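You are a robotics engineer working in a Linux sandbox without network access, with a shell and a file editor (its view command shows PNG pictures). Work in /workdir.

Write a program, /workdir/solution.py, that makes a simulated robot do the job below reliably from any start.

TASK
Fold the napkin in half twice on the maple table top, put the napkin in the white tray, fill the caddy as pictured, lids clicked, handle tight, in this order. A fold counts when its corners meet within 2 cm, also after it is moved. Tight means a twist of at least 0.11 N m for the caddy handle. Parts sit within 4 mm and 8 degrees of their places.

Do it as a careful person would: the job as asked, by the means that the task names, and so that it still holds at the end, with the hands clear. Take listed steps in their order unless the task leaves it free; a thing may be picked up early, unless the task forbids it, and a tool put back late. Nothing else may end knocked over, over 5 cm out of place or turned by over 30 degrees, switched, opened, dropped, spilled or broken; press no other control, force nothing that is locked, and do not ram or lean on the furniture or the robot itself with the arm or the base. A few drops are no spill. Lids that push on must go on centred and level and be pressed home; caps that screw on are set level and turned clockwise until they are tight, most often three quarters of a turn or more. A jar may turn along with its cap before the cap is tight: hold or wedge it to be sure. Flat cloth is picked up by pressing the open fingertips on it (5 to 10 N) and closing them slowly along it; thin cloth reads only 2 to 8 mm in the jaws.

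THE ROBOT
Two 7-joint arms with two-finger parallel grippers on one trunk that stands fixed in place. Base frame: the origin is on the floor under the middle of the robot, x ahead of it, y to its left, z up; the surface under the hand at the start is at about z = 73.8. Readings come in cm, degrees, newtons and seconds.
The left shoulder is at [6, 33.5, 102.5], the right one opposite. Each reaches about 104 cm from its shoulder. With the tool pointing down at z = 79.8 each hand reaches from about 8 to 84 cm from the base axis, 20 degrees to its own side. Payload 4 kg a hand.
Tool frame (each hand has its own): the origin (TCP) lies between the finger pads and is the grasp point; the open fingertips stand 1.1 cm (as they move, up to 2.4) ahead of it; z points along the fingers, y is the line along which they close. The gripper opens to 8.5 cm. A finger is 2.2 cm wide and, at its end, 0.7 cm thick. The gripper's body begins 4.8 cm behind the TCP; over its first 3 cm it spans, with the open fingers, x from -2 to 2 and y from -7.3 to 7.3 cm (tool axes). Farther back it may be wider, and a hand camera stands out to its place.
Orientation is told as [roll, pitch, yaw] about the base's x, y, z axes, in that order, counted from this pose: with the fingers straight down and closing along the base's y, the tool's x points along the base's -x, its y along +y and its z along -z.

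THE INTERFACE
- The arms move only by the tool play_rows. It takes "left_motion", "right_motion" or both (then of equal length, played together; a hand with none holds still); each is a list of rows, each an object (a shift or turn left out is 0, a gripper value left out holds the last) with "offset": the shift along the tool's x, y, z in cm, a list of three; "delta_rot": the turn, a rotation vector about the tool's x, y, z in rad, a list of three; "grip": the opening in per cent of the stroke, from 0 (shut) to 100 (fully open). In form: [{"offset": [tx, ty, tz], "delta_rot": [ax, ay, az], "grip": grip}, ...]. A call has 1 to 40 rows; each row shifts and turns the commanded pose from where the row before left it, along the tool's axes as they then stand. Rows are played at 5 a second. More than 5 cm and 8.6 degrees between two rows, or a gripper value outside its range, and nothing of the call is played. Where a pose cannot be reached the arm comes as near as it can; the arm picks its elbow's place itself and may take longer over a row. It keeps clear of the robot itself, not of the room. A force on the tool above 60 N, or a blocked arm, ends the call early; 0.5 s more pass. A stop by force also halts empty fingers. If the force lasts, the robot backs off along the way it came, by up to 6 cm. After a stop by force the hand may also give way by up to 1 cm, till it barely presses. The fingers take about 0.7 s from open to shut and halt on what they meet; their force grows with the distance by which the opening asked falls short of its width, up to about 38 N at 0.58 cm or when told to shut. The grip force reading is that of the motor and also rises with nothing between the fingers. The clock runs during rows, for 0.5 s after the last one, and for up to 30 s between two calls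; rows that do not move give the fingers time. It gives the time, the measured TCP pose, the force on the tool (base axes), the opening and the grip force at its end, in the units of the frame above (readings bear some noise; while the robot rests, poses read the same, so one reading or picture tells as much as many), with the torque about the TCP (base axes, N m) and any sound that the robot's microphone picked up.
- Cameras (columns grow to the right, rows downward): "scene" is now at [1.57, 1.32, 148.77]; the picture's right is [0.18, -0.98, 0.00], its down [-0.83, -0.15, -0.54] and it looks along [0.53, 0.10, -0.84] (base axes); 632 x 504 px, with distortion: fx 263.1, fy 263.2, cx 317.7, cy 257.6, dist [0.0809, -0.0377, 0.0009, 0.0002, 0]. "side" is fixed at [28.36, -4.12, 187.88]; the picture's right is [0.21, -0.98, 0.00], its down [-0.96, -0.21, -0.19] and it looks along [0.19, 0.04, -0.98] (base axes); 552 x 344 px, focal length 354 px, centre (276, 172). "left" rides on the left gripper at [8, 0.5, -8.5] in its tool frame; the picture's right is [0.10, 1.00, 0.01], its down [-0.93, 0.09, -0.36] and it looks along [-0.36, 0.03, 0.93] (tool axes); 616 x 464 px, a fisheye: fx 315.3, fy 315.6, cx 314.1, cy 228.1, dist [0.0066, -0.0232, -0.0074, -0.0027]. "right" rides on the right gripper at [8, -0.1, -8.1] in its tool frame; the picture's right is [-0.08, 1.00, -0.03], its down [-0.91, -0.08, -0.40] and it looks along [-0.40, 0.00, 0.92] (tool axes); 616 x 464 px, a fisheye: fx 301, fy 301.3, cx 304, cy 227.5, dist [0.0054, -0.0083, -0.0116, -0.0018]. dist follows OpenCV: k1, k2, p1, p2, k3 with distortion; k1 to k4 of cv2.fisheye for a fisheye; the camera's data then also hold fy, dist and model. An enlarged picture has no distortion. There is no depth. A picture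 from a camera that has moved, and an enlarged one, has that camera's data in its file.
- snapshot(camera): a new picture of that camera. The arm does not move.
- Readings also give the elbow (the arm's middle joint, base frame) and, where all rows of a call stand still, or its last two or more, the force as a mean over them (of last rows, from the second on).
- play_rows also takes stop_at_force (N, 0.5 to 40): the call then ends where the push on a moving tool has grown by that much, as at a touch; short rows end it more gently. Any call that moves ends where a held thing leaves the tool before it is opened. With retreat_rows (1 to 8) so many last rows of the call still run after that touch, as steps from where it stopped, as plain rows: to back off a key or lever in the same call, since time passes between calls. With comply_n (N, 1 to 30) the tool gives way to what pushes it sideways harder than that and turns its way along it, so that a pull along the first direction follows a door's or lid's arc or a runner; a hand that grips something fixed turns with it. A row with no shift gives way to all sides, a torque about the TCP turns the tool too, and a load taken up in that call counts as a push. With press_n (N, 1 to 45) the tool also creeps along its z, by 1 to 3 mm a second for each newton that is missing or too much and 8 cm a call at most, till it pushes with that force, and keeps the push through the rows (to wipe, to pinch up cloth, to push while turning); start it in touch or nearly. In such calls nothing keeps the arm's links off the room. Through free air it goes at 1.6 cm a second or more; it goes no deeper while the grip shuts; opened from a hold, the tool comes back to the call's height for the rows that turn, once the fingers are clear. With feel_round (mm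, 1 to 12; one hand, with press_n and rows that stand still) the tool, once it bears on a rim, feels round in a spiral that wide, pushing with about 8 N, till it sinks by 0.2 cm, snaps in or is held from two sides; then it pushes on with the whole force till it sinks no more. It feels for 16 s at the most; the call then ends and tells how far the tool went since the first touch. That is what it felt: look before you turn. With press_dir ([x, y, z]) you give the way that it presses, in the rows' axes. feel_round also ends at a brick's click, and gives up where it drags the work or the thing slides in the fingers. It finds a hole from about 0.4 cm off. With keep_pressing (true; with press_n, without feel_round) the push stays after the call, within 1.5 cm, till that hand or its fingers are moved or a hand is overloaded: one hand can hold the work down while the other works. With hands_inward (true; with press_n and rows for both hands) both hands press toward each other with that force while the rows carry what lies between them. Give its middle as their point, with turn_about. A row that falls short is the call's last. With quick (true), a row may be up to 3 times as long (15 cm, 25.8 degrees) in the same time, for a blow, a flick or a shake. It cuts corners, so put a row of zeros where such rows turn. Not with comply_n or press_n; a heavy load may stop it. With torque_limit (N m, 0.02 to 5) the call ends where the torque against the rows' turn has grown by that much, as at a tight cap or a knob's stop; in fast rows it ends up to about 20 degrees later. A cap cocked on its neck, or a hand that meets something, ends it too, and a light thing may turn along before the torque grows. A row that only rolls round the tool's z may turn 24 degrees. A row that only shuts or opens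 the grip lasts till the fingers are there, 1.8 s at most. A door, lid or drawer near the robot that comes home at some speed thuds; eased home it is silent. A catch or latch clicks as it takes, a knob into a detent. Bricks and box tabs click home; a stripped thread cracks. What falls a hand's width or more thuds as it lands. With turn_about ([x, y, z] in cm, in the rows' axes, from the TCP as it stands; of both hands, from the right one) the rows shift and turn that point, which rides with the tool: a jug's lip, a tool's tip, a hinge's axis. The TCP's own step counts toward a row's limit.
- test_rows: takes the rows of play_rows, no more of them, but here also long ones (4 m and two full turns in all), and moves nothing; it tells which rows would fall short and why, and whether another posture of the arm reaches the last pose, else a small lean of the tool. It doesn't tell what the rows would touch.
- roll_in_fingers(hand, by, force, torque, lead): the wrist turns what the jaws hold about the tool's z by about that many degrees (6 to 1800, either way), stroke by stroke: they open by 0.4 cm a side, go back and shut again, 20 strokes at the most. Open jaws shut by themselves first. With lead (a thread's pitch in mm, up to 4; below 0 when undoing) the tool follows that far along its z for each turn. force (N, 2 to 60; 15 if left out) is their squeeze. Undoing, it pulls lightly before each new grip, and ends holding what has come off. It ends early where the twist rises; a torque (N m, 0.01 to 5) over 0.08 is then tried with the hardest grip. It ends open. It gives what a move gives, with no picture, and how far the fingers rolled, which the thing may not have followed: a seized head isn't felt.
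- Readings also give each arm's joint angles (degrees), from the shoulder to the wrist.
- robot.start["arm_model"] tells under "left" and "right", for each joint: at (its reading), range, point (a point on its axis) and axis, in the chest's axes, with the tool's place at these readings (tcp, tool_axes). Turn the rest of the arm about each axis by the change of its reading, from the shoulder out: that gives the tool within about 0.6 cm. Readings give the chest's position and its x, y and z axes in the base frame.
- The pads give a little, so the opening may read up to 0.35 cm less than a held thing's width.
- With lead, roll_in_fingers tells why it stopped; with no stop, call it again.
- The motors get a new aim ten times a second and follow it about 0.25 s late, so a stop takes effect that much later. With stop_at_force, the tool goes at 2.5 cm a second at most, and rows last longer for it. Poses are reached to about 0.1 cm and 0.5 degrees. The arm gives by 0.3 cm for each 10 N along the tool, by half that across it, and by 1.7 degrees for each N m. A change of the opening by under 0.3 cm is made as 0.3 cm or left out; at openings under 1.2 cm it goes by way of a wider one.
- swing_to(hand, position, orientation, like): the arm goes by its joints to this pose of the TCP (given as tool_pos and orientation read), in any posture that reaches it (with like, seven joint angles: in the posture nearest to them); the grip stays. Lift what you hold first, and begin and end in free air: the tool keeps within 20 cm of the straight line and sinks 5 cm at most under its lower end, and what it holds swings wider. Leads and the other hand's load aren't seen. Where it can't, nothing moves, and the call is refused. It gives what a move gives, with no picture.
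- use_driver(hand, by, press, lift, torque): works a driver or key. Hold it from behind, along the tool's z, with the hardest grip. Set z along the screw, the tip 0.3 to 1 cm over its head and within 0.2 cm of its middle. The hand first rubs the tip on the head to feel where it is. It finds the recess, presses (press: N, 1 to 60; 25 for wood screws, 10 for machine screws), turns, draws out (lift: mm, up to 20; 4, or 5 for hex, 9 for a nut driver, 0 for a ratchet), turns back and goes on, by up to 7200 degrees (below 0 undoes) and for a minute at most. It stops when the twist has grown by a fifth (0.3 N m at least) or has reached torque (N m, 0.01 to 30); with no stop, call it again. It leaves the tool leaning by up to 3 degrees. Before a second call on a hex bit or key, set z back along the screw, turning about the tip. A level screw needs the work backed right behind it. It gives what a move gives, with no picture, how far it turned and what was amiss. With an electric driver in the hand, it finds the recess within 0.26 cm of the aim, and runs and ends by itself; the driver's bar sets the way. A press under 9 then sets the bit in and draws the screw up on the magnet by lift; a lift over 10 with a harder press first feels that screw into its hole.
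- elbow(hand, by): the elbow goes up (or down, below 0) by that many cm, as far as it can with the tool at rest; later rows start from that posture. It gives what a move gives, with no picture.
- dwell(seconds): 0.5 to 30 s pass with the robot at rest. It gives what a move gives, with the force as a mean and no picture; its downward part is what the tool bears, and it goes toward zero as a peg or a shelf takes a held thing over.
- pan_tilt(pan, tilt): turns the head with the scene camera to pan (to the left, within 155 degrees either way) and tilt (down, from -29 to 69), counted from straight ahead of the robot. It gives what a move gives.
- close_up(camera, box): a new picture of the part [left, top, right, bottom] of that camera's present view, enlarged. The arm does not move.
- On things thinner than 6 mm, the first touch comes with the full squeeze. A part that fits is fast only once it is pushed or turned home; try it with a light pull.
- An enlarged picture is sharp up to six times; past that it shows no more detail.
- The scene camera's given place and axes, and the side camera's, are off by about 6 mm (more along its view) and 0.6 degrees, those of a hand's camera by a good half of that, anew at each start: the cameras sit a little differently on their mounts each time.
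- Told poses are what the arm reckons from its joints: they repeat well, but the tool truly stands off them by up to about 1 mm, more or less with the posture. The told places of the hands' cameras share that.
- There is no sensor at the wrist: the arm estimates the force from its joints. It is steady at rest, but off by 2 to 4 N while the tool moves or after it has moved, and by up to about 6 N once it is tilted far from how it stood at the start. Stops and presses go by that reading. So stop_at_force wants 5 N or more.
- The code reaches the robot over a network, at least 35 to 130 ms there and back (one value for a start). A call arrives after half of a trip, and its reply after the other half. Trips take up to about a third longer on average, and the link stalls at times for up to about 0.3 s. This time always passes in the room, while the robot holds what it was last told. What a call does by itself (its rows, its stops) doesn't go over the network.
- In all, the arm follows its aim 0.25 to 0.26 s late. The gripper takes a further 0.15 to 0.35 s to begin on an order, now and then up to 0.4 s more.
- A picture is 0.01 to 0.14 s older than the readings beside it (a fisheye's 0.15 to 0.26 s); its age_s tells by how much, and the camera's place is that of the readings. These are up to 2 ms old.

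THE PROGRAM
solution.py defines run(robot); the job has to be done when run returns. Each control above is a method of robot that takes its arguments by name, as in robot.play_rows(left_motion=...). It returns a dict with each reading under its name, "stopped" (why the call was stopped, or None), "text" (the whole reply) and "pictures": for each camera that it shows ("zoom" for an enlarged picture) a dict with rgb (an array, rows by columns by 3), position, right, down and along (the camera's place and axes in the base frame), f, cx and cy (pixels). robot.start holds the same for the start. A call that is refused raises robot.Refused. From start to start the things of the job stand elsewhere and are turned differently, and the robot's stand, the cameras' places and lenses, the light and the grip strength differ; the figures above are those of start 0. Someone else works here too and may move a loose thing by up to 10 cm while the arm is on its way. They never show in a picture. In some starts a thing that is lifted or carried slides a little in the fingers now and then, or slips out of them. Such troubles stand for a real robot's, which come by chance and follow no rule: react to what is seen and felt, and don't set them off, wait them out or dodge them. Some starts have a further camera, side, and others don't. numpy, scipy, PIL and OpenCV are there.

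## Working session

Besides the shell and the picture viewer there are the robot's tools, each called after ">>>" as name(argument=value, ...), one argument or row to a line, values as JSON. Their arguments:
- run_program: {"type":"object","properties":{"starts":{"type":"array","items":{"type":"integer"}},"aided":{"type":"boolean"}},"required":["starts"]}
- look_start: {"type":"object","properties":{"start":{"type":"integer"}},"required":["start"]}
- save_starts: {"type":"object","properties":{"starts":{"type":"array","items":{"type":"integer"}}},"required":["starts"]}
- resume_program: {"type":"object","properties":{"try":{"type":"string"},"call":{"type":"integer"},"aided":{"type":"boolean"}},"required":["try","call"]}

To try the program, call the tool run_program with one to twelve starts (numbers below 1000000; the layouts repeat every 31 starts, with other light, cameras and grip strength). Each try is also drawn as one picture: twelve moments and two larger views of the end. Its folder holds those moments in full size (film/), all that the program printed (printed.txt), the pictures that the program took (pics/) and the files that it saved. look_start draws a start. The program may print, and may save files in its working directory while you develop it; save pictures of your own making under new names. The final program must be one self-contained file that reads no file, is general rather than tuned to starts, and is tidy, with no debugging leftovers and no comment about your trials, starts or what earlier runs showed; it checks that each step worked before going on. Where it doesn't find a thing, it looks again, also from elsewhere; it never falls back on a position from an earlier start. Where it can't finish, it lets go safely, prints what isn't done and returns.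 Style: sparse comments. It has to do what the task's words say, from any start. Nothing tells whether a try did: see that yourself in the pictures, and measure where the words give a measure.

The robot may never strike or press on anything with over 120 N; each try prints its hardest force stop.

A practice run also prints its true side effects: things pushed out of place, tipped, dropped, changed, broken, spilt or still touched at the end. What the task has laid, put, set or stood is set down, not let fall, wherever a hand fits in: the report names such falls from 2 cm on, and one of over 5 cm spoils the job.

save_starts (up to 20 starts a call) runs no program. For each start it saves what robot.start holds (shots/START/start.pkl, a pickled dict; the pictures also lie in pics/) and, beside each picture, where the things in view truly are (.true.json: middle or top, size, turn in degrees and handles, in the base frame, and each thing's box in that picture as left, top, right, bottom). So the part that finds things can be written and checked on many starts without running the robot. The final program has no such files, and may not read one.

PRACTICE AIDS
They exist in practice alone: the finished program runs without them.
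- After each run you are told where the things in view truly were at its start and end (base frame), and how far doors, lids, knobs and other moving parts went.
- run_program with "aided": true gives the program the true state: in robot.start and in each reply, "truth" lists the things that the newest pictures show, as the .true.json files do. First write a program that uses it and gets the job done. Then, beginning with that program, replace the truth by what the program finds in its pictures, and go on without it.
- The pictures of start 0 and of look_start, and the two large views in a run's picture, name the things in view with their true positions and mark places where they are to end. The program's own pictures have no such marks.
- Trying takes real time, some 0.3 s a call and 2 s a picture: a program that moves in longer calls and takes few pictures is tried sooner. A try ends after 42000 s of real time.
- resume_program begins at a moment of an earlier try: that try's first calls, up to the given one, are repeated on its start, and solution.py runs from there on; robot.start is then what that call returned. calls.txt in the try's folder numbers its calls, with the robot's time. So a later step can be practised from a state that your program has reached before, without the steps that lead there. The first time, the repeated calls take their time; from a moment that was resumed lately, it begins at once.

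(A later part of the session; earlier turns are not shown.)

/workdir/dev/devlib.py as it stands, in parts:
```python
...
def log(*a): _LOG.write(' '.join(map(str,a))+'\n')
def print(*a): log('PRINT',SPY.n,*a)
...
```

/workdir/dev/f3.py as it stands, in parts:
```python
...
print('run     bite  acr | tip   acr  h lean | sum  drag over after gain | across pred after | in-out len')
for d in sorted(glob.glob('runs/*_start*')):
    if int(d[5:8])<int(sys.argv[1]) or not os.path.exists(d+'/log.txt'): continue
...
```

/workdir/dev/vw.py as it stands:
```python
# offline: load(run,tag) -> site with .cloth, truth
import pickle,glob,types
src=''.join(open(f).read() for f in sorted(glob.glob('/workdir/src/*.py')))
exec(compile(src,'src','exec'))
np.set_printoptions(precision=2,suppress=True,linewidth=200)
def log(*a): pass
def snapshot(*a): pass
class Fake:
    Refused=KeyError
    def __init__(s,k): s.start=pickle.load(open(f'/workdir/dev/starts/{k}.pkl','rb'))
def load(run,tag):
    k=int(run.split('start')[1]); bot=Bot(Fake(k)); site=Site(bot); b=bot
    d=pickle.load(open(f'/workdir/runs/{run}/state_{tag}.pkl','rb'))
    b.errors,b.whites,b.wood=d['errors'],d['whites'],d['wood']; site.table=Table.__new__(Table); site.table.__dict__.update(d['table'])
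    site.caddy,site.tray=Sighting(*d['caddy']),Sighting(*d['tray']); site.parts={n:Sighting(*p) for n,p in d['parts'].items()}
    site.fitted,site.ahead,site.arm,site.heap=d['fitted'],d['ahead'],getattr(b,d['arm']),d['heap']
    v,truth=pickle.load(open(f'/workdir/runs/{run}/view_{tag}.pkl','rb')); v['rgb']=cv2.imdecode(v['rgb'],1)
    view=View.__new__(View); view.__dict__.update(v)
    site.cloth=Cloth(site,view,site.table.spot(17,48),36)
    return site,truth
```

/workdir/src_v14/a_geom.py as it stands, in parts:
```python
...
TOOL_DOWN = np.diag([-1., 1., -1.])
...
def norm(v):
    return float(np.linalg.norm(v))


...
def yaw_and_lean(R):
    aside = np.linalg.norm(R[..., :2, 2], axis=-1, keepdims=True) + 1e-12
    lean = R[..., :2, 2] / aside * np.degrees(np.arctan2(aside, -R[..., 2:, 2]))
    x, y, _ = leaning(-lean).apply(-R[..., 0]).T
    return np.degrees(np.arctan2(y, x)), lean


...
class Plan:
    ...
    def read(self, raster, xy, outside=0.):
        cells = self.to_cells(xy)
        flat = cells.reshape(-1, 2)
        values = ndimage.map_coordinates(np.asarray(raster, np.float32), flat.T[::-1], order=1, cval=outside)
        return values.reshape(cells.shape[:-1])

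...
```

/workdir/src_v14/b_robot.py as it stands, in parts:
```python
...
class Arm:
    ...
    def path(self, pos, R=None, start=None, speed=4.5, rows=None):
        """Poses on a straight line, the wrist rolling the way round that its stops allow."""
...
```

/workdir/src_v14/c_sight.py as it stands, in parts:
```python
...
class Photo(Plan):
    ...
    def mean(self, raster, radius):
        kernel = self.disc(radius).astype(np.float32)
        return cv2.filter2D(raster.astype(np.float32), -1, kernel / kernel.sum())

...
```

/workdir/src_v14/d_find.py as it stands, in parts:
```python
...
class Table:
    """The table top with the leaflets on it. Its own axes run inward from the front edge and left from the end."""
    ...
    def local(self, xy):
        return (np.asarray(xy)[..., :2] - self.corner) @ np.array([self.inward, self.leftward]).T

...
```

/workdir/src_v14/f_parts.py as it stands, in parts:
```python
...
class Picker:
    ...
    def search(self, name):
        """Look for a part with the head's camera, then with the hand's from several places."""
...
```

```bash
cd /workdir; dev/l.sh 138_start22 56 78 250 | cut -c1-260; sed -n '/def stances/,/def park/p' src/e_site.py
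```

```text
#56  t131.2 R [37.47,48.21,82.19] [0.1,50.0,-130.2] F[-1.6,1.5,-0.7] g4.73 j[84,68,22,56,21,15,-53] 
#57  t132.6 R [37.57,48.21,76.75] [-0.4,50.1,-130.2] F[-1.7,3.4,-0.2] g4.73 j[85,73,25,56,20,10,-56] 
#58 {'press_n': 14} t140.4 R [40.97,49.93,76.52] [-1.3,51.9,-130.5] F[-4.0,1.2,16.9] g0.39 j[81,76,23,48,20,11,-53] 
pinched 105 [('right',[13.8,53.5],0.39)]
#59  t144.5 L [48.81,58.15,88.27] [0.4,0.6,-178.7] F[-2.5,0.0,-3.8] g0.31 j[-53,40,-38,90,27,59,7] R [41.51,49.23,77.13] [-0.1,50.3,-130.2] F[-1.4,4.3,3.2] g0.39 j[79,75,20,48,20,14,-50] 
carried [('left',0.1,1),('right',2.5,2)]
#60  t149.5 L [39.86,40.2,110.4] [0.0,1.1,-177.9] F[1.1,0.3,-1.3] g0.31 j[-56,7,-49,91,5,83,4] R [49.14,30.63,109.17] [48.0,36.4,-3.0] F[-0.2,1.6,3.5] g0.36 j[25,72,-93,27,35,77,105] 
#61 {'stop_at_force': 5} t157.5 L [32.31,47.22,110.61] [0.0,1.0,-178.0] F[-0.3,-2.6,-2.5] g0.31 j[-68,-2,-37,97,-2,84,29] stopped in row 37 (left hand): the force on the tool changed by as much as was asked; the commanded pose now lies on the row's l
stretched 11.6 -> 21.6 pull 1.9 1
#62  t158.9 L [29.79,42.72,117.31] [0.1,0.9,-178.4] F[1.7,-0.2,-3.3] g0.31 j[-67,-9,-34,90,-6,97,31] R [46.26,26.31,116.26] [46.5,37.7,-4.2] F[-2.4,2.8,0.8] g0.36 j[20,65,-94,35,31,78,97] 
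#63 {'quick': True} t166.2 L [29.78,42.71,117.31] [0.1,0.8,-178.4] F[0.4,-1.6,-1.3] g0.31 j[-71,-10,-37,90,-6,97,32] R [46.22,26.29,116.29] [46.4,37.7,-4.2] F[-2.7,1.7,2.1] g0.36 j[20,66,-95,35,32,79,97] 
#64  t167.8 L [24.36,36.87,117.38] [0.0,0.9,-178.4] F[1.3,-0.8,-1.2] g0.31 j[-69,-22,-30,96,-12,102,38] R [41.11,20.93,116.48] [23.0,47.9,-20.0] F[-0.9,2.8,0.8] g0.36 j[20,63,-92,34,27,92,81] 
#65  t171.5 L [24.94,37.54,81.16] [17.5,-16.1,179.3] F[-0.4,-0.9,-2.0] g0.31 j[-53,35,-36,131,13,42,6] R [41.32,21.25,80.46] [-1.1,52.0,-38.8] F[-1.8,2.4,1.6] g0.36 j[17,91,-82,46,32,78,88] 
#66  t175.3 L [38.6,52.16,81.18] [19.7,-17.5,178.9] F[0.4,-2.8,-1.3] g0.31 j[-54,50,-32,92,16,70,16] R [53.16,33.93,80.39] [46.0,38.6,-4.3] F[-3.0,3.1,2.2] g0.36 j[37,95,-89,1,32,78,130] 
carried [('left',10.3,3),('right',11.4,21)]
PRINT 66 the arms cannot carry the napkin that way; looking again
#67  t176.9 L [38.65,52.14,81.22] [19.7,-17.6,178.8] F[0.0,-1.3,-1.4] g3.33 j[-54,50,-32,92,16,70,16] 
#68  t178.0 L [38.62,52.17,83.22] [19.7,-17.5,178.8] F[0.3,0.0,-1.9] g3.33 j[-55,48,-33,91,15,72,16] 
#69  t179.4 L [38.67,52.2,91.31] [19.6,-17.4,178.9] F[-0.4,-1.2,-3.4] g3.33 j[-56,41,-34,87,11,83,18] 
#70  t183.4 L [5.83,68.07,107.03] [0.0,-0.1,-89.9] F[0.8,-1.2,-3.2] g3.33 j[-94,6,-3,96,0,78,0] 
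#71  t184.5 R [53.04,33.84,80.5] [44.7,38.6,-9.4] F[-2.8,2.5,1.7] g0.36 j[27,94,-85,25,33,62,119] 
#72  t189.0 R [45.51,37.69,110.75] [52.2,5.1,18.0] F[-1.8,1.4,0.9] g0.31 j[45,69,-84,1,37,85,143] 
#73  t195.9 R [53.63,34.96,105.11] [-45.0,-21.0,173.7] F[-0.3,3.4,0.2] g0.31 j[40,72,-59,2,17,81,-60] 
carried [('right',28.1,132)]
#74  t196.7 R [53.61,34.98,104.71] [-45.9,-18.7,176.4] F[-1.1,2.4,-0.2] g0.31 j[40,72,-59,4,16,80,-57] 
carried [('right',26.2,134)]
#75  t198.1 R [53.42,34.98,103.36] [-46.2,-11.1,-176.3] F[-1.6,1.9,2.3] g0.31 j[40,73,-58,4,17,81,-46] 
carried [('right',25.8,142)]
#76  t199.7 R [53.42,34.98,103.38] [-46.2,-11.1,-176.3] F[-1.4,1.9,2.5] g3.33 j[40,73,-58,4,17,81,-46] 
#77  t201.1 R [50.16,35.26,105.34] [-46.2,-11.0,-176.4] F[-1.8,3.0,2.1] g3.33 j[35,66,-59,23,16,70,-52] 
#78  t202.5 R [47.8,32.91,113.38] [-46.2,-10.9,-176.0] F[-2.1,2.4,1.1] g3.33 j[34,59,-58,22,14,76,-56] 
    def stances(self, arm, point, depth, yaws, leans, gap, skip=(), best_lean=0.):
        """Poses that have the point this deep along the fingers, each with a cost for strain and lack of room."""
        axes = tool(yaws, leans)
        pos = point - axes[..., 2] * depth
        room = self.clearance(pos, axes, gap, skip)
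        cost = (arm.strain(pos, axes, yaws) + 0.6 * np.linalg.norm(leans - best_lean, axis=1)
                + 80 * np.maximum(0, 0.5 - room) + 5 * np.maximum(0, 2 - room))
        return [Stance(*stance) for stance in zip(cost, pos, axes)]

    def stance(self, *arguments, **options):
        return min(self.stances(*arguments, **options), key=lambda stance: stance.cost)

    def route(self, arm, pos, R, gap=None, skip=(), load=()):
        """Poses that lead up, across and down to a pose; a longer way would also clear a shaker that has been moved."""
        widest, lowest = max(arm.gap, gap or 0), min(arm.pos[2], pos[2])
        if norm((pos - arm.pos)[:2]) > 6:
            balls = np.vstack([hand_balls(widest), *load])
            lowest = max(lowest, *(self.level(SHAKER_HEIGHT + 0.7) + (balls[:, 3] - balls[:, :3] @ axes[2]).max() for axes in (arm.axes, R)))
        for z in lowest + np.arange(0, 42, 1.5):
            first = arm.within_reach(at(arm.pos, max(z, arm.pos[2])), arm.axes)
            last = arm.within_reach(at(pos, max(z, pos[2])), R)
            across = arm.detour(last, R, (first, arm.axes), 1.5)
            room = self.clearance(*map(np.array, zip(*across)), widest, skip, load)
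            if room.min() > 1:
                break
        poses = arm.path(first) if norm(first - arm.pos) > 0.1 else []
        poses += poses[-1:] + arm.detour(last, R, (first, arm.axes), 3.5 if len(load) else 4.5)
        return poses + (poses[-1:] + arm.path(pos, R, start=poses[-1]) if norm(last - pos) > 0.1 else [])

    def travel(self, arm, pos, R, gap=None, skip=(), load=()):
        for _ in range(2):
            poses = self.route(arm, pos, R, gap, skip, load)
            stopped = arm.play(arm.rows(poses + poses[-1:] * 2, gap))
            if stopped and len(load):
                raise Trouble(stopped)
            if norm(arm.pos - pos) < 0.8 and angle_between(arm.axes, R) < 2.5:
                return
            blocked = norm(arm.force) > 9
            self.unwind(arm, pos, R)
            if blocked:
                break
        raise Trouble(f'the {arm.name} hand does not reach its place')

    def unwind(self, arm, pos, R):
        """Take up a fresh posture high above a pose."""
        arm.move(arm.within_reach(at(arm.pos, max(arm.pos[2], self.level(30))), arm.axes))
        with contextlib.suppress(Trouble):
            arm.swing(arm.within_reach(at(pos, max(pos[2], self.level(34))), R), R)

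    def parking(self, arm):
```

```bash
cd /workdir && cat dev/g.py | head -20; python3 dev/g.py 138_start30:7,8,9,10 138_start13:11,12,13,14 138_start22:14,15 138_start3:14,15; grep -h "^pinched.*left.*right" runs/138_start{30,13,22,3,6,12}/log.txt
```

```text
# g.py run:tag,tag.. ... : grid of table-aligned snapshots
import sys,cv2,numpy as np,os
exec(open('dev/vw.py').read())
ims=[]
for a in sys.argv[1:]:
    run,tags=a.split(':')
    for t in tags.split(','):
        site,tr=load(run,int(t)); tb,c=site.table,site.cloth; k=0.19
        S,Tt=np.meshgrid(np.arange(42,-4,-k),np.arange(76,16,-k),indexing='ij')
        xy=tb.corner+S[...,None]*tb.inward+Tt[...,None]*tb.leftward
        im=c.view.sample(np.dstack([xy,np.full(S.shape,tb.z+.2)])).copy()
        m=c.read(c.mask,xy)>0.5; im[m&~ndimage.binary_erosion(m)]=(0,255,0)
        px=lambda p:tuple(int(v) for v in ((np.array([42,76])-tb.local(p))/k)[::-1])
        for q in c.corners: cv2.circle(im,px(q.xy),7,(255,0,0),1)
        for i,p in enumerate(tr['own_corners'] if tr else []): cv2.putText(im,str(i),px(np.array(p)),0,0.45,(255,255,0),1)
        cv2.putText(im,f'{run[9:]}/{t}',(2,12),0,0.45,(255,255,255),1); ims.append(im)
while len(ims)%5 and len(ims)>5: ims.append(ims[0]*0)
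cv2.imwrite('pics/m.png',np.vstack([np.hstack(ims[i:i+5]) for i in range(0,len(ims),5)])[:,:,::-1])
pinched 68 [('left', [5.8, 58.8], 0.2), ('right', [8.0, 28.6], 0.2)]
pinched 74 [('left', [6.5, 57.7], 0.59), ('right', [9.2, 28.1], 0.2)]
pinched 75 [('left', [6.9, 57.7], 0.41), ('right', [9.6, 27.8], 0.2)]
pinched 4 [('left', [5.8, 59.7], 0.49), ('right', [7.3, 31.3], 0.17)]
pinched 6 [('left', [7.4, 59.7], 0.61), ('right', [9.1, 29.4], 0.49)]
pinched 7 [('left', [7.0, 59.6], 0.49), ('right', [8.6, 29.0], 0.23)]
pinched 105 [('left', [5.9, 58.9], 0.81), ('right', [10.3, 30.8], 0.88)]
pinched 3 [('left', [5.9, 57.5], 0.72), ('right', [6.8, 27.0], 0.6)]
pinched 4 [('left', [6.5, 59.2], 0.61), ('right', [5.4, 28.6], 0.19)]
pinched 10 [('left', [6.2, 55.5], 0.53), ('right', [6.8, 24.9], 0.56)]
```

View /workdir/pics/m.png

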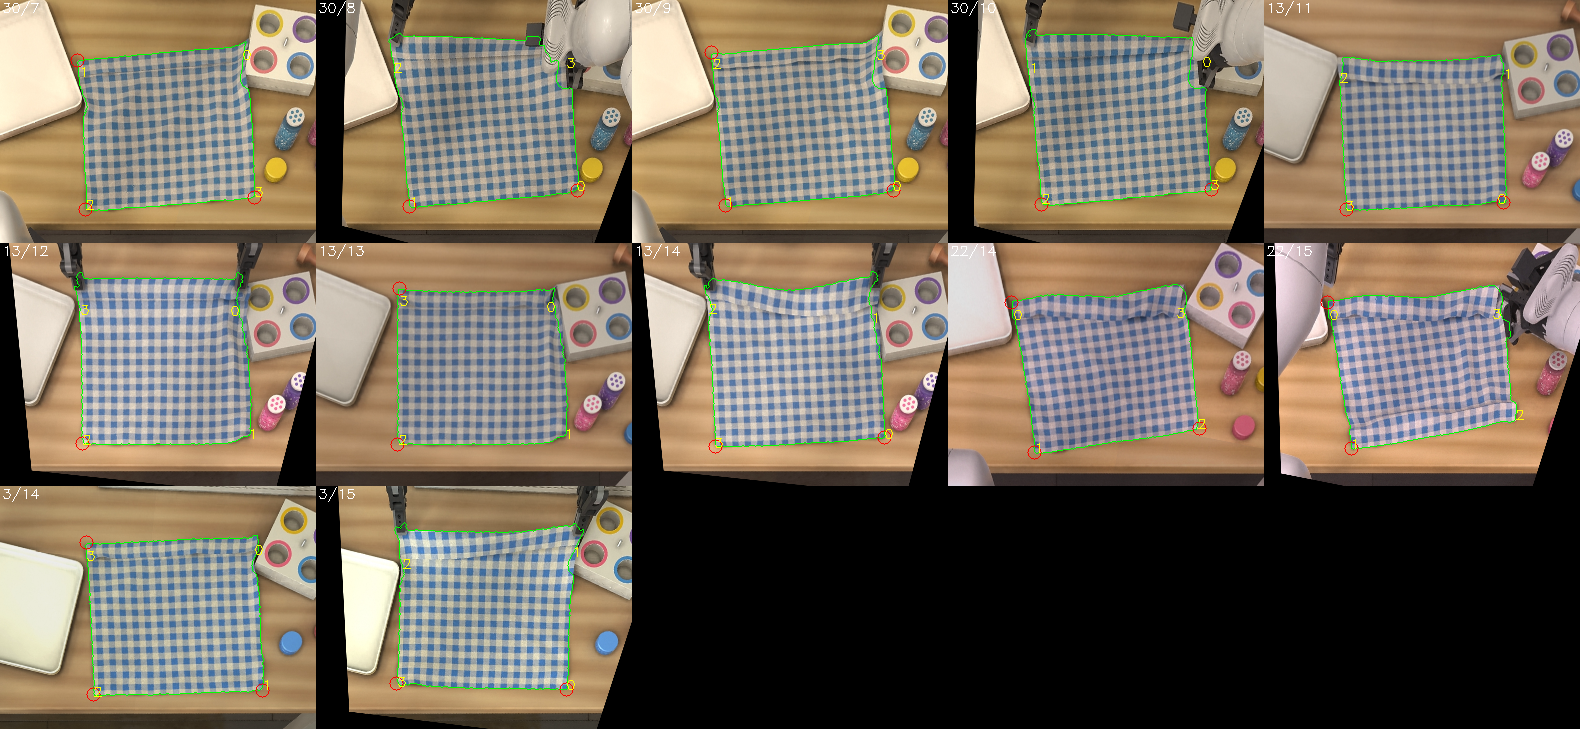

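```bash
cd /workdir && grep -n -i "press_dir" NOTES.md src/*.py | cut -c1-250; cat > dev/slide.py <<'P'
# how far the tool slides along its lean during a pinch
import re,glob,sys,numpy as np
from scipy.spatial.transform import Rotation
D=np.diag([-1,1,-1]); rows=[]
for f in sorted(glob.glob('runs/*/log.txt')):
    if int(f[5:8])<int(sys.argv[1]): continue
    last={}
    for l in open(f):
        if not l.startswith('  #'): continue
        for h,p,o,g in re.findall(r'([LR]) (\[.*?\]) (\[.*?\]) F\[.*?\] g([\d.]+)',l):
            p,R,g=np.array(eval(p)),Rotation.from_euler('xyz',eval(o),degrees=True).as_matrix()@D,float(g)
            m=re.search(r"\{'press_n': (\d+)\}",l)
            if m and h in last and last[h][2]>4 and g<2:
                p0,R0,_=last[h]; lean=np.degrees(np.arccos(-R0[2,2])); u=R0[:2,2]/(np.linalg.norm(R0[:2,2])+1e-9)
                rows.append((lean,(p-p0)[:2]@u if lean>3 else 0,g))
            last[h]=(p,R,g)
rows=np.array(rows)
for a in range(0,55,10):
    r=rows[(rows[:,0]>a-5)&(rows[:,0]<=a+5)]
    if len(r): print(a,len(r),'slide %.1f sd %.1f'%(r[:,1].mean(),r[:,1].std()),'miss %.2f thin %.2f'%((r[:,2]<.08).mean(),(r[:,2]<.25).mean()))
P
python3 dev/slide.py 110
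```

```text
src/g_caddy.py:40:        self.arm.play([{}] * 5, press_n=8, feel_round=3, press_dir=(self.arm.axes.T @ -UP).tolist())
src/g_caddy.py:184:            arm.play([{}] * 4, press_n=force, press_dir=(R.T @ -UP).tolist())
0 442 slide 0.0 sd 0.1 miss 0.02 thin 0.29
10 59 slide 0.4 sd 0.3 miss 0.00 thin 0.41
20 37 slide 0.7 sd 0.3 miss 0.08 thin 0.41
30 15 slide 1.1 sd 0.5 miss 0.07 thin 0.53
40 11 slide 1.6 sd 0.7 miss 0.09 thin 0.55
50 9 slide 2.3 sd 0.6 miss 0.11 thin 0.11
```

```bash
cd /workdir && cat > dev/hem.py <<'P'
# hem.py run : true geometry at each take_hem
exec(open('dev/vw.py').read()); import re,os,sys
def tipof(line,h,tb):
    m=re.search(h+r' (\[.*?\]) (\[.*?\]) F\[.*?\] g([\d.]+)',line); R=Rotation.from_euler('xyz',eval(m[2]),degrees=True).as_matrix()@TOOL_DOWN
    t=np.array(eval(m[1]))+2.35*R[:,2]; return np.r_[tb.local(t),t[2]-tb.z],norm(yaw_and_lean(R)[1]),float(m[3])
for d in sorted(glob.glob('runs/*_start*')):
    if int(d[5:8])<int(sys.argv[1]) or not os.path.exists(d+'/log.txt'): continue
    L=open(d+'/log.txt').read().split('\n')
    for i,l in enumerate(L):
        if not l.startswith('lengths'): continue
        j=next(k for k in range(i,0,-1) if L[k].startswith('pinched')); tags=[next(x for x in L[k::-1] if x.startswith('NAP ')).split()[1] for k in (j,i)]
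        tb=Table.__new__(Table); tb.__dict__.update(pickle.load(open(f'{d}/state_{tags[0]}.pkl','rb'))['table'])
        c0,c1=[np.array([np.r_[tb.local(p),p[2]-tb.z] for p in np.array(pickle.load(open(f'{d}/view_{t}.pkl','rb'))[1]['own_corners'])]) for t in tags]
        row=next(x for x in L[i::-1] if ' L [' in x and ' R [' in x); out=''
        for (name,xy,g),h in zip(eval(L[j].split(' ',2)[2]),'LR'):
            k=np.linalg.norm(c0[:,:2]-xy,axis=1).argmin(); tip,lean,g1=tipof(row,h,tb); lean0=tipof(L[j-1],h,tb)[1] if ' %s ['%h in L[j-1] else -1
            near=c1[np.argsort(c1[:,0])[:2]]; near=near[np.abs(near[:,1]-tip[1]).argmin()]
            out+=' | %s from corner %.1f lean %2d g %.2f>%.2f tip s %.1f h %.1f flap %.1f len %.1f'%(h,norm(c0[k,:2]-xy),lean0,g,g1,tip[0],tip[2],norm(c1[k]-tip),tip[0]-near[0])
        print((d[5:].replace('_start','/')+':'+tags[1]).ljust(10),l[8:33].replace('span ',''),out)
P
python3 dev/hem.py 120
```

```text
120/11:21  [26.36 26.39] 31.5 s  | L from corner 8.2 lean  0 g 0.53>0.21 tip s 29.8 h 4.3 flap 18.5 len 16.5 | R from corner 24.5 lean  0 g 0.32>0.21 tip s 29.8 h 4.4 flap 23.5 len 11.2
120/13:19  [25.84 26.33] 31.0 s  | L from corner 4.1 lean  0 g 0.17>0.17 tip s 29.8 h 4.5 flap 1.9 len 26.0 | R from corner 4.1 lean  0 g 0.41>0.20 tip s 29.7 h 4.4 flap 1.9 len 26.4
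120/15:5   [26.02 25.92] 30.9 s  | L from corner 3.8 lean  0 g 0.48>0.21 tip s 29.8 h 4.4 flap 1.7 len 25.9 | R from corner 3.3 lean  0 g 0.63>0.21 tip s 29.8 h 4.4 flap 1.7 len 25.8
120/16:7   [25.65 26.51] 31.5 s  | L from corner 3.8 lean  0 g 0.15>0.15 tip s 29.8 h 4.5 flap 1.9 len 25.4 | R from corner 3.6 lean  0 g 0.57>0.21 tip s 29.8 h 4.3 flap 1.7 len 26.5
120/16:9   [26.41 26.36] 31.1 s  | L from corner 3.5 lean  0 g 0.48>0.21 tip s 29.8 h 4.5 flap 1.9 len 26.5 | R from corner 3.6 lean  0 g 0.45>0.21 tip s 29.8 h 4.5 flap 1.9 len 26.3
120/18:9   [22.85 24.56] 31.6 s  | L from corner 3.5 lean  0 g 0.20>0.20 tip s 29.8 h 4.4 flap 1.8 len 23.0 | R from corner 3.4 lean  9 g 0.20>0.16 tip s 29.8 h 4.4 flap 1.8 len 24.7
120/2:7    [26.04 26.31] 31.1 s  | L from corner 3.6 lean  0 g 0.78>0.19 tip s 29.8 h 4.3 flap 1.9 len 25.9 | R from corner 3.9 lean  0 g 0.53>0.19 tip s 29.7 h 4.4 flap 1.8 len 26.4
120/30:20  [26.29 23.86] 31.4 s  | L from corner 3.7 lean 25 g 0.65>0.20 tip s 29.8 h 4.5 flap 1.7 len 26.5 | R from corner 3.7 lean  1 g 0.20>0.20 tip s 29.8 h 4.3 flap 1.8 len 24.1
120/4:8    [26.08 26.57] 31.2 s  | L from corner 4.0 lean  0 g 0.47>0.20 tip s 29.8 h 4.6 flap 2.0 len 26.1 | R from corner 3.4 lean  0 g 0.55>0.20 tip s 29.9 h 4.7 flap 1.7 len 26.8
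120/6:8    [26.2 26.1] 31.4 sid  | L from corner 3.5 lean  0 g 0.67>0.19 tip s 29.8 h 4.2 flap 2.0 len 26.2 | R from corner 3.7 lean  0 g 0.67>0.19 tip s 29.9 h 4.4 flap 1.8 len 26.4
120/9:7    [26.6  25.73] 31.3 s  | L from corner 3.7 lean  0 g 0.53>0.20 tip s 29.9 h 4.4 flap 1.7 len 26.5 | R from corner 3.3 lean  0 g 0.48>0.20 tip s 29.8 h 4.4 flap 1.9 len 25.7
122/11:8   [26.52 26.45] 31.3 s  | L from corner 3.7 lean  0 g 0.21>0.21 tip s 29.7 h 4.4 flap 1.8 len 26.3 | R from corner 3.3 lean  0 g 0.36>0.21 tip s 29.6 h 4.5 flap 1.8 len 26.3
122/20:7   [24.24 25.95] 31.1 s  | L from corner 3.9 lean  0 g 0.20>0.20 tip s 29.8 h 4.5 flap 3.2 len 24.3 | R from corner 3.4 lean  0 g 0.59>0.20 tip s 29.8 h 4.5 flap 1.8 len 26.1
122/20:14  [25.12 26.09] 31.1 s  | L from corner 3.8 lean  0 g 0.63>0.20 tip s 29.8 h 4.4 flap 2.4 len 25.1 | R from corner 3.7 lean  0 g 0.63>0.20 tip s 29.9 h 4.5 flap 1.4 len 26.2
122/20:16  [25.99 26.34] 31.7 s  | L from corner 4.0 lean  0 g 0.23>0.23 tip s 29.7 h 4.4 flap 2.0 len 26.0 | R from corner 3.8 lean  0 g 0.69>0.17 tip s 29.7 h 4.3 flap 1.8 len 26.3
122/21:8   [26.99 26.69] 31.5 s  | L from corner 3.3 lean  0 g 0.64>0.16 tip s 29.8 h 4.5 flap 2.1 len 26.7 | R from corner 3.8 lean  0 g 0.68>0.20 tip s 29.8 h 4.5 flap 1.9 len 26.5
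122/24:8   [24.81 26.29] 30.9 s  | L from corner 4.0 lean  0 g 0.20>0.20 tip s 29.8 h 4.4 flap 3.4 len 25.0 | R from corner 3.5 lean  0 g 0.56>0.20 tip s 29.8 h 4.3 flap 1.9 len 26.3
122/24:10  [26.42 26.38] 31.8 s  | L from corner 3.9 lean  0 g 0.56>0.20 tip s 29.8 h 4.5 flap 1.9 len 26.6 | R from corner 3.7 lean  0 g 0.68>0.15 tip s 29.8 h 4.5 flap 2.2 len 26.5
122/27:13  [26.6  26.33] 31.1 s  | L from corner 3.4 lean  0 g 0.19>0.19 tip s 29.7 h 4.3 flap 1.8 len 26.5 | R from corner 3.6 lean  0 g 0.53>0.19 tip s 29.8 h 4.4 flap 1.6 len 26.1
122/28:7   [26.04 26.4 ] 29.5 s  | L from corner 3.6 lean  0 g 0.35>0.19 tip s 29.8 h 4.3 flap 1.8 len 26.0 | R from corner 3.5 lean  0 g 0.26>0.19 tip s 29.8 h 4.3 flap 2.1 len 26.3
122/28:9   [26.19 26.26] 29.7 s  | L from corner 3.6 lean  0 g 0.48>0.19 tip s 29.8 h 4.5 flap 1.8 len 26.2 | R from corner 3.6 lean  0 g 0.29>0.26 tip s 29.8 h 4.7 flap 1.9 len 26.4
122/28:11  [26.2  26.12] 31.4 s  | L from corner 3.8 lean  0 g 0.67>0.19 tip s 29.8 h 4.6 flap 2.0 len 26.4 | R from corner 3.7 lean  0 g 0.45>0.19 tip s 29.8 h 4.4 flap 2.1 len 26.1
122/28:25  [24.09 25.18] 31.2 s  | L from corner 3.4 lean  0 g 0.45>0.19 tip s 29.9 h 4.5 flap 3.3 len 24.2 | R from corner 3.4 lean  0 g 0.19>0.19 tip s 29.9 h 4.5 flap 2.1 len 25.3
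138/12:7   [26.41 26.78] 31.9 s  | L from corner 3.8 lean  0 g 0.53>0.15 tip s 29.9 h 4.7 flap 2.2 len 26.7 | R from corner 3.7 lean  0 g 0.56>0.20 tip s 29.7 h 4.5 flap 1.8 len 26.3
138/13:12  [25.93 24.11] 28.9 s  | L from corner 3.9 lean  0 g 0.49>0.20 tip s 29.8 h 4.7 flap 1.8 len 26.1 | R from corner 3.9 lean  0 g 0.17>0.17 tip s 29.7 h 4.5 flap 1.6 len 24.8
138/13:14  [26.36 24.68] 29.6 s  | L from corner 3.7 lean  0 g 0.61>0.20 tip s 29.8 h 4.6 flap 1.9 len 26.7 | R from corner 4.2 lean  0 g 0.49>0.20 tip s 29.9 h 4.5 flap 2.9 len 25.0
138/13:16  [25.95 24.88] 31.3 s  | L from corner 4.0 lean  0 g 0.49>0.20 tip s 29.8 h 4.5 flap 2.0 len 26.3 | R from corner 3.9 lean  0 g 0.23>0.20 tip s 29.8 h 4.3 flap 1.8 len 25.4
138/22:15  [26.73 21.14] 32.0 s  | L from corner 3.7 lean 19 g 0.81>0.99 tip s 29.8 h 4.7 flap 27.5 len 26.9 | R from corner 4.1 lean 31 g 0.88>1.04 tip s 29.8 h 4.5 flap 22.0 len 21.3
138/3:15   [25.65 26.45] 31.4 s  | L from corner 3.9 lean  0 g 0.72>0.16 tip s 29.8 h 4.4 flap 4.1 len 25.8 | R from corner 3.5 lean  0 g 0.60>0.20 tip s 29.8 h 4.3 flap 1.7 len 26.4
138/30:8   [27.1  24.03] 31.6 s  | L from corner 3.7 lean 25 g 0.20>0.20 tip s 29.7 h 4.5 flap 2.0 len 27.0 | R from corner 3.4 lean  0 g 0.20>0.20 tip s 29.7 h 4.3 flap 1.9 len 23.8
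138/30:10  [26.57 23.82] 30.8 s  | L from corner 3.7 lean 19 g 0.59>0.20 tip s 29.8 h 4.3 flap 2.1 len 26.6 | R from corner 3.6 lean 10 g 0.20>0.20 tip s 29.9 h 4.5 flap 2.6 len 23.9
138/30:12  [27.08 24.44] 30.0 s  | L from corner 3.5 lean 19 g 0.41>0.20 tip s 29.8 h 4.4 flap 1.8 len 26.9 | R from corner 4.0 lean  9 g 0.20>0.20 tip s 29.9 h 4.4 flap 2.6 len 24.4
138/6:10   [26.56 26.49] 31.8 s  | L from corner 3.8 lean  0 g 0.61>0.19 tip s 29.8 h 4.5 flap 1.8 len 26.7 | R from corner 3.7 lean  0 g 0.19>0.19 tip s 29.8 h 4.6 flap 1.8 len 26.6
```

```bash
cd /workdir && grep -n -v "^  #" runs/138_start1/log.txt | cut -c1-150 | sed -n 1,32p; tail -5 runs/138_start17/log.txt | cut -c1-200
```

```text
24:calib [-0.19  0.   -0.01  0.47  0.18 -0.17  0.48  0.21 -0.16 -0.18 -0.15 -0.04] rms 0.1368277572567972 [12, 9, 7, 11, 9]
25:CHECK z -0.03 9 [0.07 0.06 0.12 0.14 0.09 0.05 0.09 0.08 0.31]
26:NAP 0 call 23 0.24
27:place Turner left 52 73
28:place Tower left 40 146
29:lane 39.51879811046295
30:strays {'pink lid': 0, 'purple lid': 0, 'yellow lid': 0}
42:strays {'pink lid': 0, 'purple lid': 0}
54:strays {'pink lid': 0}
66:take -94 (4.7, 14, True) proper
71:pinched 0 [('right', [32.4, 37.0], 0.2)]
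76:NAP 1 call 64 0.36
79:NAP 2 call 66 0.33
80:take -99 (4.7, 14, True) proper
86:pinched 7 [('left', [3.2, 43.3], 0.24)]
91:stretched 28.2 -> 40.8 pull 1.4 1
96:NAP 3 call 79 0.26
102:take -88 (4.7, 14, True) proper
108:pinched 7 [('left', [15.5, 45.2], 0.48)]
112:stretched 21.9 -> 31.5 pull 2.6 1
118:NAP 4 call 97 0.82
121:NAP 5 call 99 0.82
136:NAP 6 call 113 0.87
137:parts 8 254
138:take -89 (4.7, 14, True) proper
143:pinched 3 [('right', [6.7, 25.6], 0.44)]
148:NAP 7 call 121 0.42
151:NAP 8 call 123 0.35
166:NAP 9 call 137 0.41
167:parts 8 25
168:take -15 (5.6, 14, False) 
173:pinched 7 [('left', [6.6, 32.8], 1.04)]
                                ~~~~~~~~~~~~~~~~~~^^
    return umr_maximum(a, axis, None, out, keepdims, initial, where)
ValueError: zero-size array to reduction operation maximum which has no identity
```

```bash
cd /workdir && cat src/f_parts.py
```

```text
ALL_ROUND = range(0, 360, 10)
TILTS = range(-40, 41, 5)

Grasp = collections.namedtuple('Grasp', 'width gap tips back')
GRASPS = {'shaker': Grasp(3.6, 5.2, 3., 1.3), 'lying shaker': Grasp(3.6, 5.2, 0.5, 1.3),
          'handle': Grasp(2.75, 4.6, 6.3, 1.6), 'lying handle': Grasp(1.4, 3.2, 0.3, 1.05),
          'lid': Grasp(3.9, 5.2, 0.2, 0.6), 'lying lid': Grasp(3.9, 5.4, 0.7, 1.2),
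          'upturned lid': Grasp(3.9, 5.2, 0.2, 0.6)}


def title(name):
    return f'{name[1]} {name[0].split()[-1]}'


class Picker:
    """Picks up, rights and sets down the small parts."""

    def __init__(self, site):
        self.site, self.bot, self.arm = site, site.bot, site.arm
        self.name = self.offset = self.grip_axes = self.grip_yaw = None

    def grips(self, name, part, tilts=TILTS, skip=(), facing=0.):
        """For each tilt, the best way to hold a part from above."""
        grasp, lying = GRASPS[name[0]], bool(KINDS[name[0]].length)
        if lying:
            yaws, leans = tilted(part.yaw + facing + np.repeat([0, -20, 20], 3), tilts)
            leans += (way(yaws + 90) * np.resize([0, -14, 14], len(yaws))).T
        else:
            yaws, leans = tilted(ALL_ROUND, tilts)
        rise = np.abs(tool(yaws, leans)[:, 2]) @ [1.1, grasp.gap / 2, grasp.back]
        points = at(part.xy, self.site.level(part.foot + grasp.tips)) + np.outer(rise, UP)
        stances = self.site.stances(self.arm, points, tip_reach(grasp.width) - grasp.back, yaws, leans, grasp.gap,
                                    (name, *skip))
        askew = np.abs(wrap(yaws - part.yaw, 180)) * lying
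        stances = [stance._replace(cost=stance.cost + more) for stance, more in zip(stances, askew)]
        each = len(stances) // len(tilts)
        return [min(stances[i:i + each], key=lambda stance: stance.cost) for i in range(0, len(stances), each)]

    def chooser(self, name, goal, skip=()):
        """Chooses the grip that suits both the part's place and its goal."""
        lying = bool(KINDS[name[0]].length)

        def choose(part):
            pairs = [pair for facing in (0, 180)[:1 + lying]
                     for pair in zip(self.grips(name, part, facing=facing), self.grips(name, goal, TILTS, skip, facing))]
            return min(pairs, key=lambda pair: pair[0].cost + (0.3 if lying else 1) * pair[1].cost)[0]
        return choose

    def hover(self, stance, gap=None, height=7.):
        """Go above a pose, higher where something is in the way, and take a picture."""
        site, arm, R = self.site, self.arm, stance.axes
        carried = ([self.name], self.load()) if self.name else ()
        for more in np.arange(0, 8, 1.5):
            pos = arm.within_reach(stance.pos + (height + more) * UP, R)
            if site.clearance(pos[None], R[None], gap or arm.gap, *carried) > 0.8:
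                break
        site.travel(arm, pos, R, gap, *carried)
        return self.bot.look(arm.name)

    def approach(self, name, choose):
        """Hover over a part and find it in the hand's picture; search for it and right it where need be."""
        site = self.site
        for _ in range(7):
            state = site.state_of(name) or self.search(name)
            if state != name:
                self.tip_over(state)
                continue
            view = self.hover(choose(site.parts[name]), GRASPS[name[0]].gap)
            known = site.parts.pop(name)
            seen = site.sight(view, name, known.xy, 2.5, known.foot)
            if not seen:
                site.refuted += [known.xy] * bool(KINDS[name[0]].length and known.score < 1)
            elif name[0] == 'lid' and is_hollow(view, seen.xy, site.level(LID_HEIGHT)):
                site.parts['upturned lid', name[1]] = seen
            else:
                return seen._replace(yaw=known.yaw + wrap(seen.yaw - known.yaw, 180) * bool(KINDS[name[0]].length))
        raise Trouble(f'the {title(name)} is not where it was seen')

    def take(self, name, choose):
        """Grip a part in the way that choose gives for it."""
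        self.site.parts[name] = self.approach(name, choose)
        self.grasp(name, choose)

    def grasp(self, name, choose):
        site, arm, grasp, seen = self.site, self.arm, GRASPS[name[0]], self.site.parts[name]
        _, pos, R = choose(seen)
        if angle_between(R, arm.axes) > 12:
            self.hover(Stance(0, pos, R))
        arm.move(pos + 4.5 * UP, R)
        if arm.move(pos, R, speed=0.5, settle=1, stop_at_force=8) and arm.pos[2] > pos[2] + 0.3:
            arm.shift(6 * UP)
            raise Trouble(f'the fingers met something on their way to the {title(name)}')
        arm.grip(0)
        if abs(arm.gap - grasp.width + 0.1) > 0.4:
            self.let_go(max(grasp.gap, arm.gap + 0.6))
            raise Trouble(f'the fingers missed the {title(name)}')
        if name[0] in FINDERS:
            seen = site.sight(self.bot.look(arm.name), name, seen.xy, 1., seen.foot) or seen
        self.offset = arm.axes.T @ (at(seen.xy, site.level(seen.foot + KINDS[name[0]].mark)) - arm.pos) * [1, 0, 1]
        self.name, self.grip_axes = name, arm.axes
        self.grip_yaw = seen.yaw + wrap(heading(arm.axes[:, 1]) + 90 - seen.yaw, 180)
        del site.parts[name]

    def load(self):
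        """The held part as balls in the tool frame."""
        kind = KINDS[self.name[0]]
        if kind.length:
            spots = [at(post, 0) for post in part_posts(self.name, Sighting(np.zeros(2), self.grip_yaw))]
        else:
            spots = [-UP * (kind.height - 1.2), -UP * 0.2]
        return [(*(self.offset + self.grip_axes.T @ spot), kind.radius + 0.2) for spot in spots]

    def placings(self, mark, spins=ALL_ROUND, skip=(), tip=np.eye(3)):
        """Ways to bring the held part's mark to a point, turned about the upright by each spin."""
        yaws, leans = yaw_and_lean(np.array([turn(UP, spin) @ tip @ self.grip_axes for spin in spins]))
        return self.site.stances(self.arm, mark - tool(yaws, leans) @ self.offset, 0, yaws, leans,
                                 GRASPS[self.name[0]].width + 1, (self.name, *skip))

    def is_holding(self):
        return bool(self.name) and abs(self.arm.gap - GRASPS[self.name[0]].width + 0.1) < 0.6

    def check_hold(self):
        if not self.is_holding():
            raise Trouble(f'the {title(self.name)} slipped out of the fingers')

    def has_slid(self, view):
        self.check_hold()
        mark = self.arm.pos + self.arm.axes @ self.offset
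        if self.name[0] == 'lid':
            seen = Sighting(*snap(view, lid_outline(view, mark[:2], mark[2]), mark[:2], 0, mark[2], turns=False))
        else:
            seen = self.site.sight(view, self.name, mark[:2], 1.5, mark[2] - self.site.level(KINDS[self.name[0]].mark))
        log('slid', self.name, seen and (self.arm.axes[:2, :2].T @ (seen.xy - mark[:2]), round(seen.score, 2))) if not seen or norm(seen.xy - mark[:2]) > 0.1 else 0  # DEV
        return not seen or seen.score < 0.3 or norm(seen.xy - mark[:2]) > 0.18

    def lower(self, stance, above=1.5, force=6):
        """Come down on a pose until the part bears; gives how high above the pose that was."""
        is_borne = self.arm.move(stance.pos + above * UP, stance.axes, speed=0.5, settle=1, stop_at_force=10)
        self.check_hold()
        if not is_borne:
            self.arm.move(stance.pos - 0.5 * UP, stance.axes, speed=0.3, stop_at_force=force)
        return self.arm.pos[2] - stance.pos[2]

    def let_go(self, gap=None, rise=6.):
        arm = self.arm
        arm.grip(gap or GRASPS[self.name[0]].width + 1.1)
        arm.move(arm.within_reach(arm.pos + rise * UP, arm.axes), speed=2.5)
        self.name = None

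    def set_down(self, xy, yaws):
        name, site, spins = self.name, self.site, np.subtract(yaws, self.grip_yaw)
        stances = self.placings(at(xy, site.level(KINDS[name[0]].mark)), spins)
        best = np.argmin([stance.cost + 0.02 * abs(wrap(spin)) for stance, spin in zip(stances, spins)])
        _, pos, R = stances[best]
        site.travel(self.arm, self.arm.within_reach(pos + 7 * UP, R), R, None, [name], self.load())
        if self.lower(stances[best]) > 1.1 and not self.has_slid(self.bot.look(self.arm.name)):
            raise Trouble(f'something is in the way where the {title(name)} was to go')
        site.parts[name] = Sighting(np.array(xy), yaws[best])
        self.let_go()

    def move(self, name, xy, yaws):
        self.take(name, self.chooser(name, Sighting(xy, yaws[0])))
        self.set_down(xy, yaws)

    def free_spot(self, name, wanted):
        """The place with the most room among those that wanted rates well, and the ways a part may face there."""
        site, lying = self.site, bool(KINDS[name[0]].length)
        spots = np.array([site.table.spot(depth, side) for depth in range(4, 42) for side in range(4, 60)])
        far = np.linalg.norm(spots - self.arm.shoulder[:2], axis=1)
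        handy = 3 * site.bareness(spots, 3.) - 0.1 * np.maximum(0, 33 - far) - 0.6 * np.maximum(0, far - 68)
        options = []
        for yaw in site.table.yaw + np.arange(0, 180 if lying else 1, 30):
            ends = [(spots + (x, y), radius) for x, y, radius, _ in part_posts(name, Sighting(np.zeros(2), yaw))]
            room = np.min([np.minimum(site.room_at(xy, [name]) - radius, site.table.local(xy).min(1) - 3.5)
                           for xy, radius in ends], axis=0)
            worth = np.minimum(room, 3.5) + 8 * np.minimum(room, 1) + np.min([wanted(xy) for xy, _ in ends], 0) + handy
            options.append((worth.max(), spots[worth.argmax()], yaw + np.arange(0, 360, 180 if lying else 10)))
        return max(options, key=lambda option: option[0])[1:]

    def side_grip(self, name, part):
        """The slanting grip with which a lying part can be tipped onto its foot."""
        point = at(part.xy, self.site.level(max(1.7, KINDS[name[0]].mark)))
        return self.site.stances(self.arm, point, 1.4, *tilted([part.yaw + 180], [-50]), GRASPS[name[0]].gap, [name])[0]

    def stage(self, name):
        """A clear place and direction for a part in which the side grip is easy."""
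        site, options = self.site, []
        for depth, side in itertools.product(range(8, 34, 4), range(10, 60, 4)):
            xy = site.table.spot(depth, side)
            room, far = site.room_at(xy, [name]), max(0, norm(xy - self.arm.shoulder[:2]) - 58)
            for turned in range(-75, 76, 25) if room > 4.5 else ():
                part = Sighting(xy, self.arm.bearing(xy) + turned)
                cramp = 20 * max(0, 6 - room) - 2 * min(room, 11) - min(depth, 12)
                options.append((self.side_grip(name, part).cost + cramp + far, part))
        if not options:
            raise Trouble(f'there is no room to right the {title(name)}')
        return min(options, key=lambda option: option[0])[1]

    def foot_is_ahead(self, name, part):
        """Look at the end that should be the foot; the handle's has the screw hole."""
        site = self.site
        point = at(part.xy + (7 if name == LYING_HANDLE else -6) * way(part.yaw), site.level(8.5))
        view = self.hover(site.stance(self.arm, point, 0, *tilted([part.yaw + 180], range(-20, 21, 5)), 6.), 6., 0)
        seen = site.sight(view, name, part.xy, 2.5)
        if not seen:
            raise Trouble(f'the {title(name)} is not where it was laid')
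        if name == LYING_HANDLE:
            return has_hole(view, at(seen.xy + HANDLE_LENGTH / 2 * way(part.yaw), site.level(HANDLE_RADIUS)))
        return abs(wrap(seen.yaw - part.yaw)) < 90

    def lay_ready(self, name):
        site, stage = self.site, self.stage(name)
        for _ in range(3):
            self.move(name, stage.xy, [stage.yaw] if KINDS[name[0]].length else ALL_ROUND)
            site.parts[name] = stage
            if name[0].endswith('lid') or self.foot_is_ahead(name, stage):
                return
            site.parts[name] = stage._replace(yaw=stage.yaw + 180)
        raise Trouble(f'the foot of the {title(name)} is not to be seen')

    def tip_over(self, name, is_ready=False):
        """Give a part a quarter turn toward the way it should stand."""
        site, arm, kind = self.site, self.arm, KINDS[name[0]]
        if not kind.tipped:
            raise Trouble(f'the {title(name)} does not lie as it seemed to')
        if not is_ready:
            self.lay_ready(name)
        (self.grasp if is_ready else self.take)(name, functools.partial(self.side_grip, name))
        xy = (arm.pos + arm.axes @ self.offset)[:2]
        upward = turn(at(way(self.grip_yaw + 90), 0), 90)
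        spins = ALL_ROUND if kind.length else [0]
        stances = self.placings(at(xy, site.level(kind.length / 2 or kind.radius)), spins, tip=upward)
        stance = stances[np.argmin([stance.cost + 0.05 * abs(wrap(spin)) for stance, spin in zip(stances, spins)])]
        if arm.shift(4.5 * UP, speed=2) or arm.move(stance.pos + 2 * UP, stance.axes):
            raise Trouble(f'the {title(name)} slipped while it was tipped')
        self.lower(stance, force=5)
        arm.grip(max(4., GRASPS[name[0]].gap))
        self.name, tipped = None, (kind.tipped, name[1])
        arm.move(arm.within_reach(arm.pos - 5 * arm.axes[:, 2] + 2 * UP, arm.axes), speed=1.5)
        site.parts[tipped] = Sighting(xy, self.grip_yaw)
        if tipped == HANDLE:
            site.stood_at = xy
        if KINDS[kind.tipped].tipped:
            self.tip_over(tipped, True)

    def search(self, name):
        """Look for a part with the head's camera, then with the hand's from several places."""
        site = self.site
        site.survey()
        site.add_fallen(site.scene, name, site.table.spot(28, 31), 33)
        for depth, side in ((26, 14), (10, 18), (30, 38), (12, 44)):
            if site.state_of(name):
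                break
            point = at(site.table.spot(depth, side), site.level(24))
            view = self.hover(site.stance(self.arm, point, 0, *tilted(ALL_ROUND, TILTS), STROKE), STROKE, 0)
            site.add_sightings(view, point[:2], 22)
            site.add_fallen(view, name, point[:2], 22)
        if not site.state_of(name):
            site.refuted = []
            raise Trouble(f'the {title(name)} is not to be found')
        return site.state_of(name)

    def recover(self):
        """After a mishap: set down close by what is still held, and take stock again."""
        arm = self.arm
        for _ in range(2):
            self.bot.wait(0.5)
            if not self.name or arm.gap < 0.8:
                break
            here = arm.pos[:2]
            with contextlib.suppress(Trouble):
                self.set_down(*self.free_spot(self.name, lambda spots: -0.3 * np.abs(np.linalg.norm(spots - here, axis=1) - 8)))
        if self.name and arm.gap > 0.8:
            arm.move(at(arm.pos, self.site.level(2.)), speed=0.4, stop_at_force=6)
            self.let_go(arm.gap + 1.1)
        self.name = None
        self.site.survey()

    def persist(self, step, *arguments, tries=6):
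        for attempt in range(tries):
            try:
                if attempt:
                    self.recover()
                return step(*arguments)
            except Trouble as trouble:
                if attempt == tries - 1:
                    raise
                print(f'{trouble}; trying again')
```

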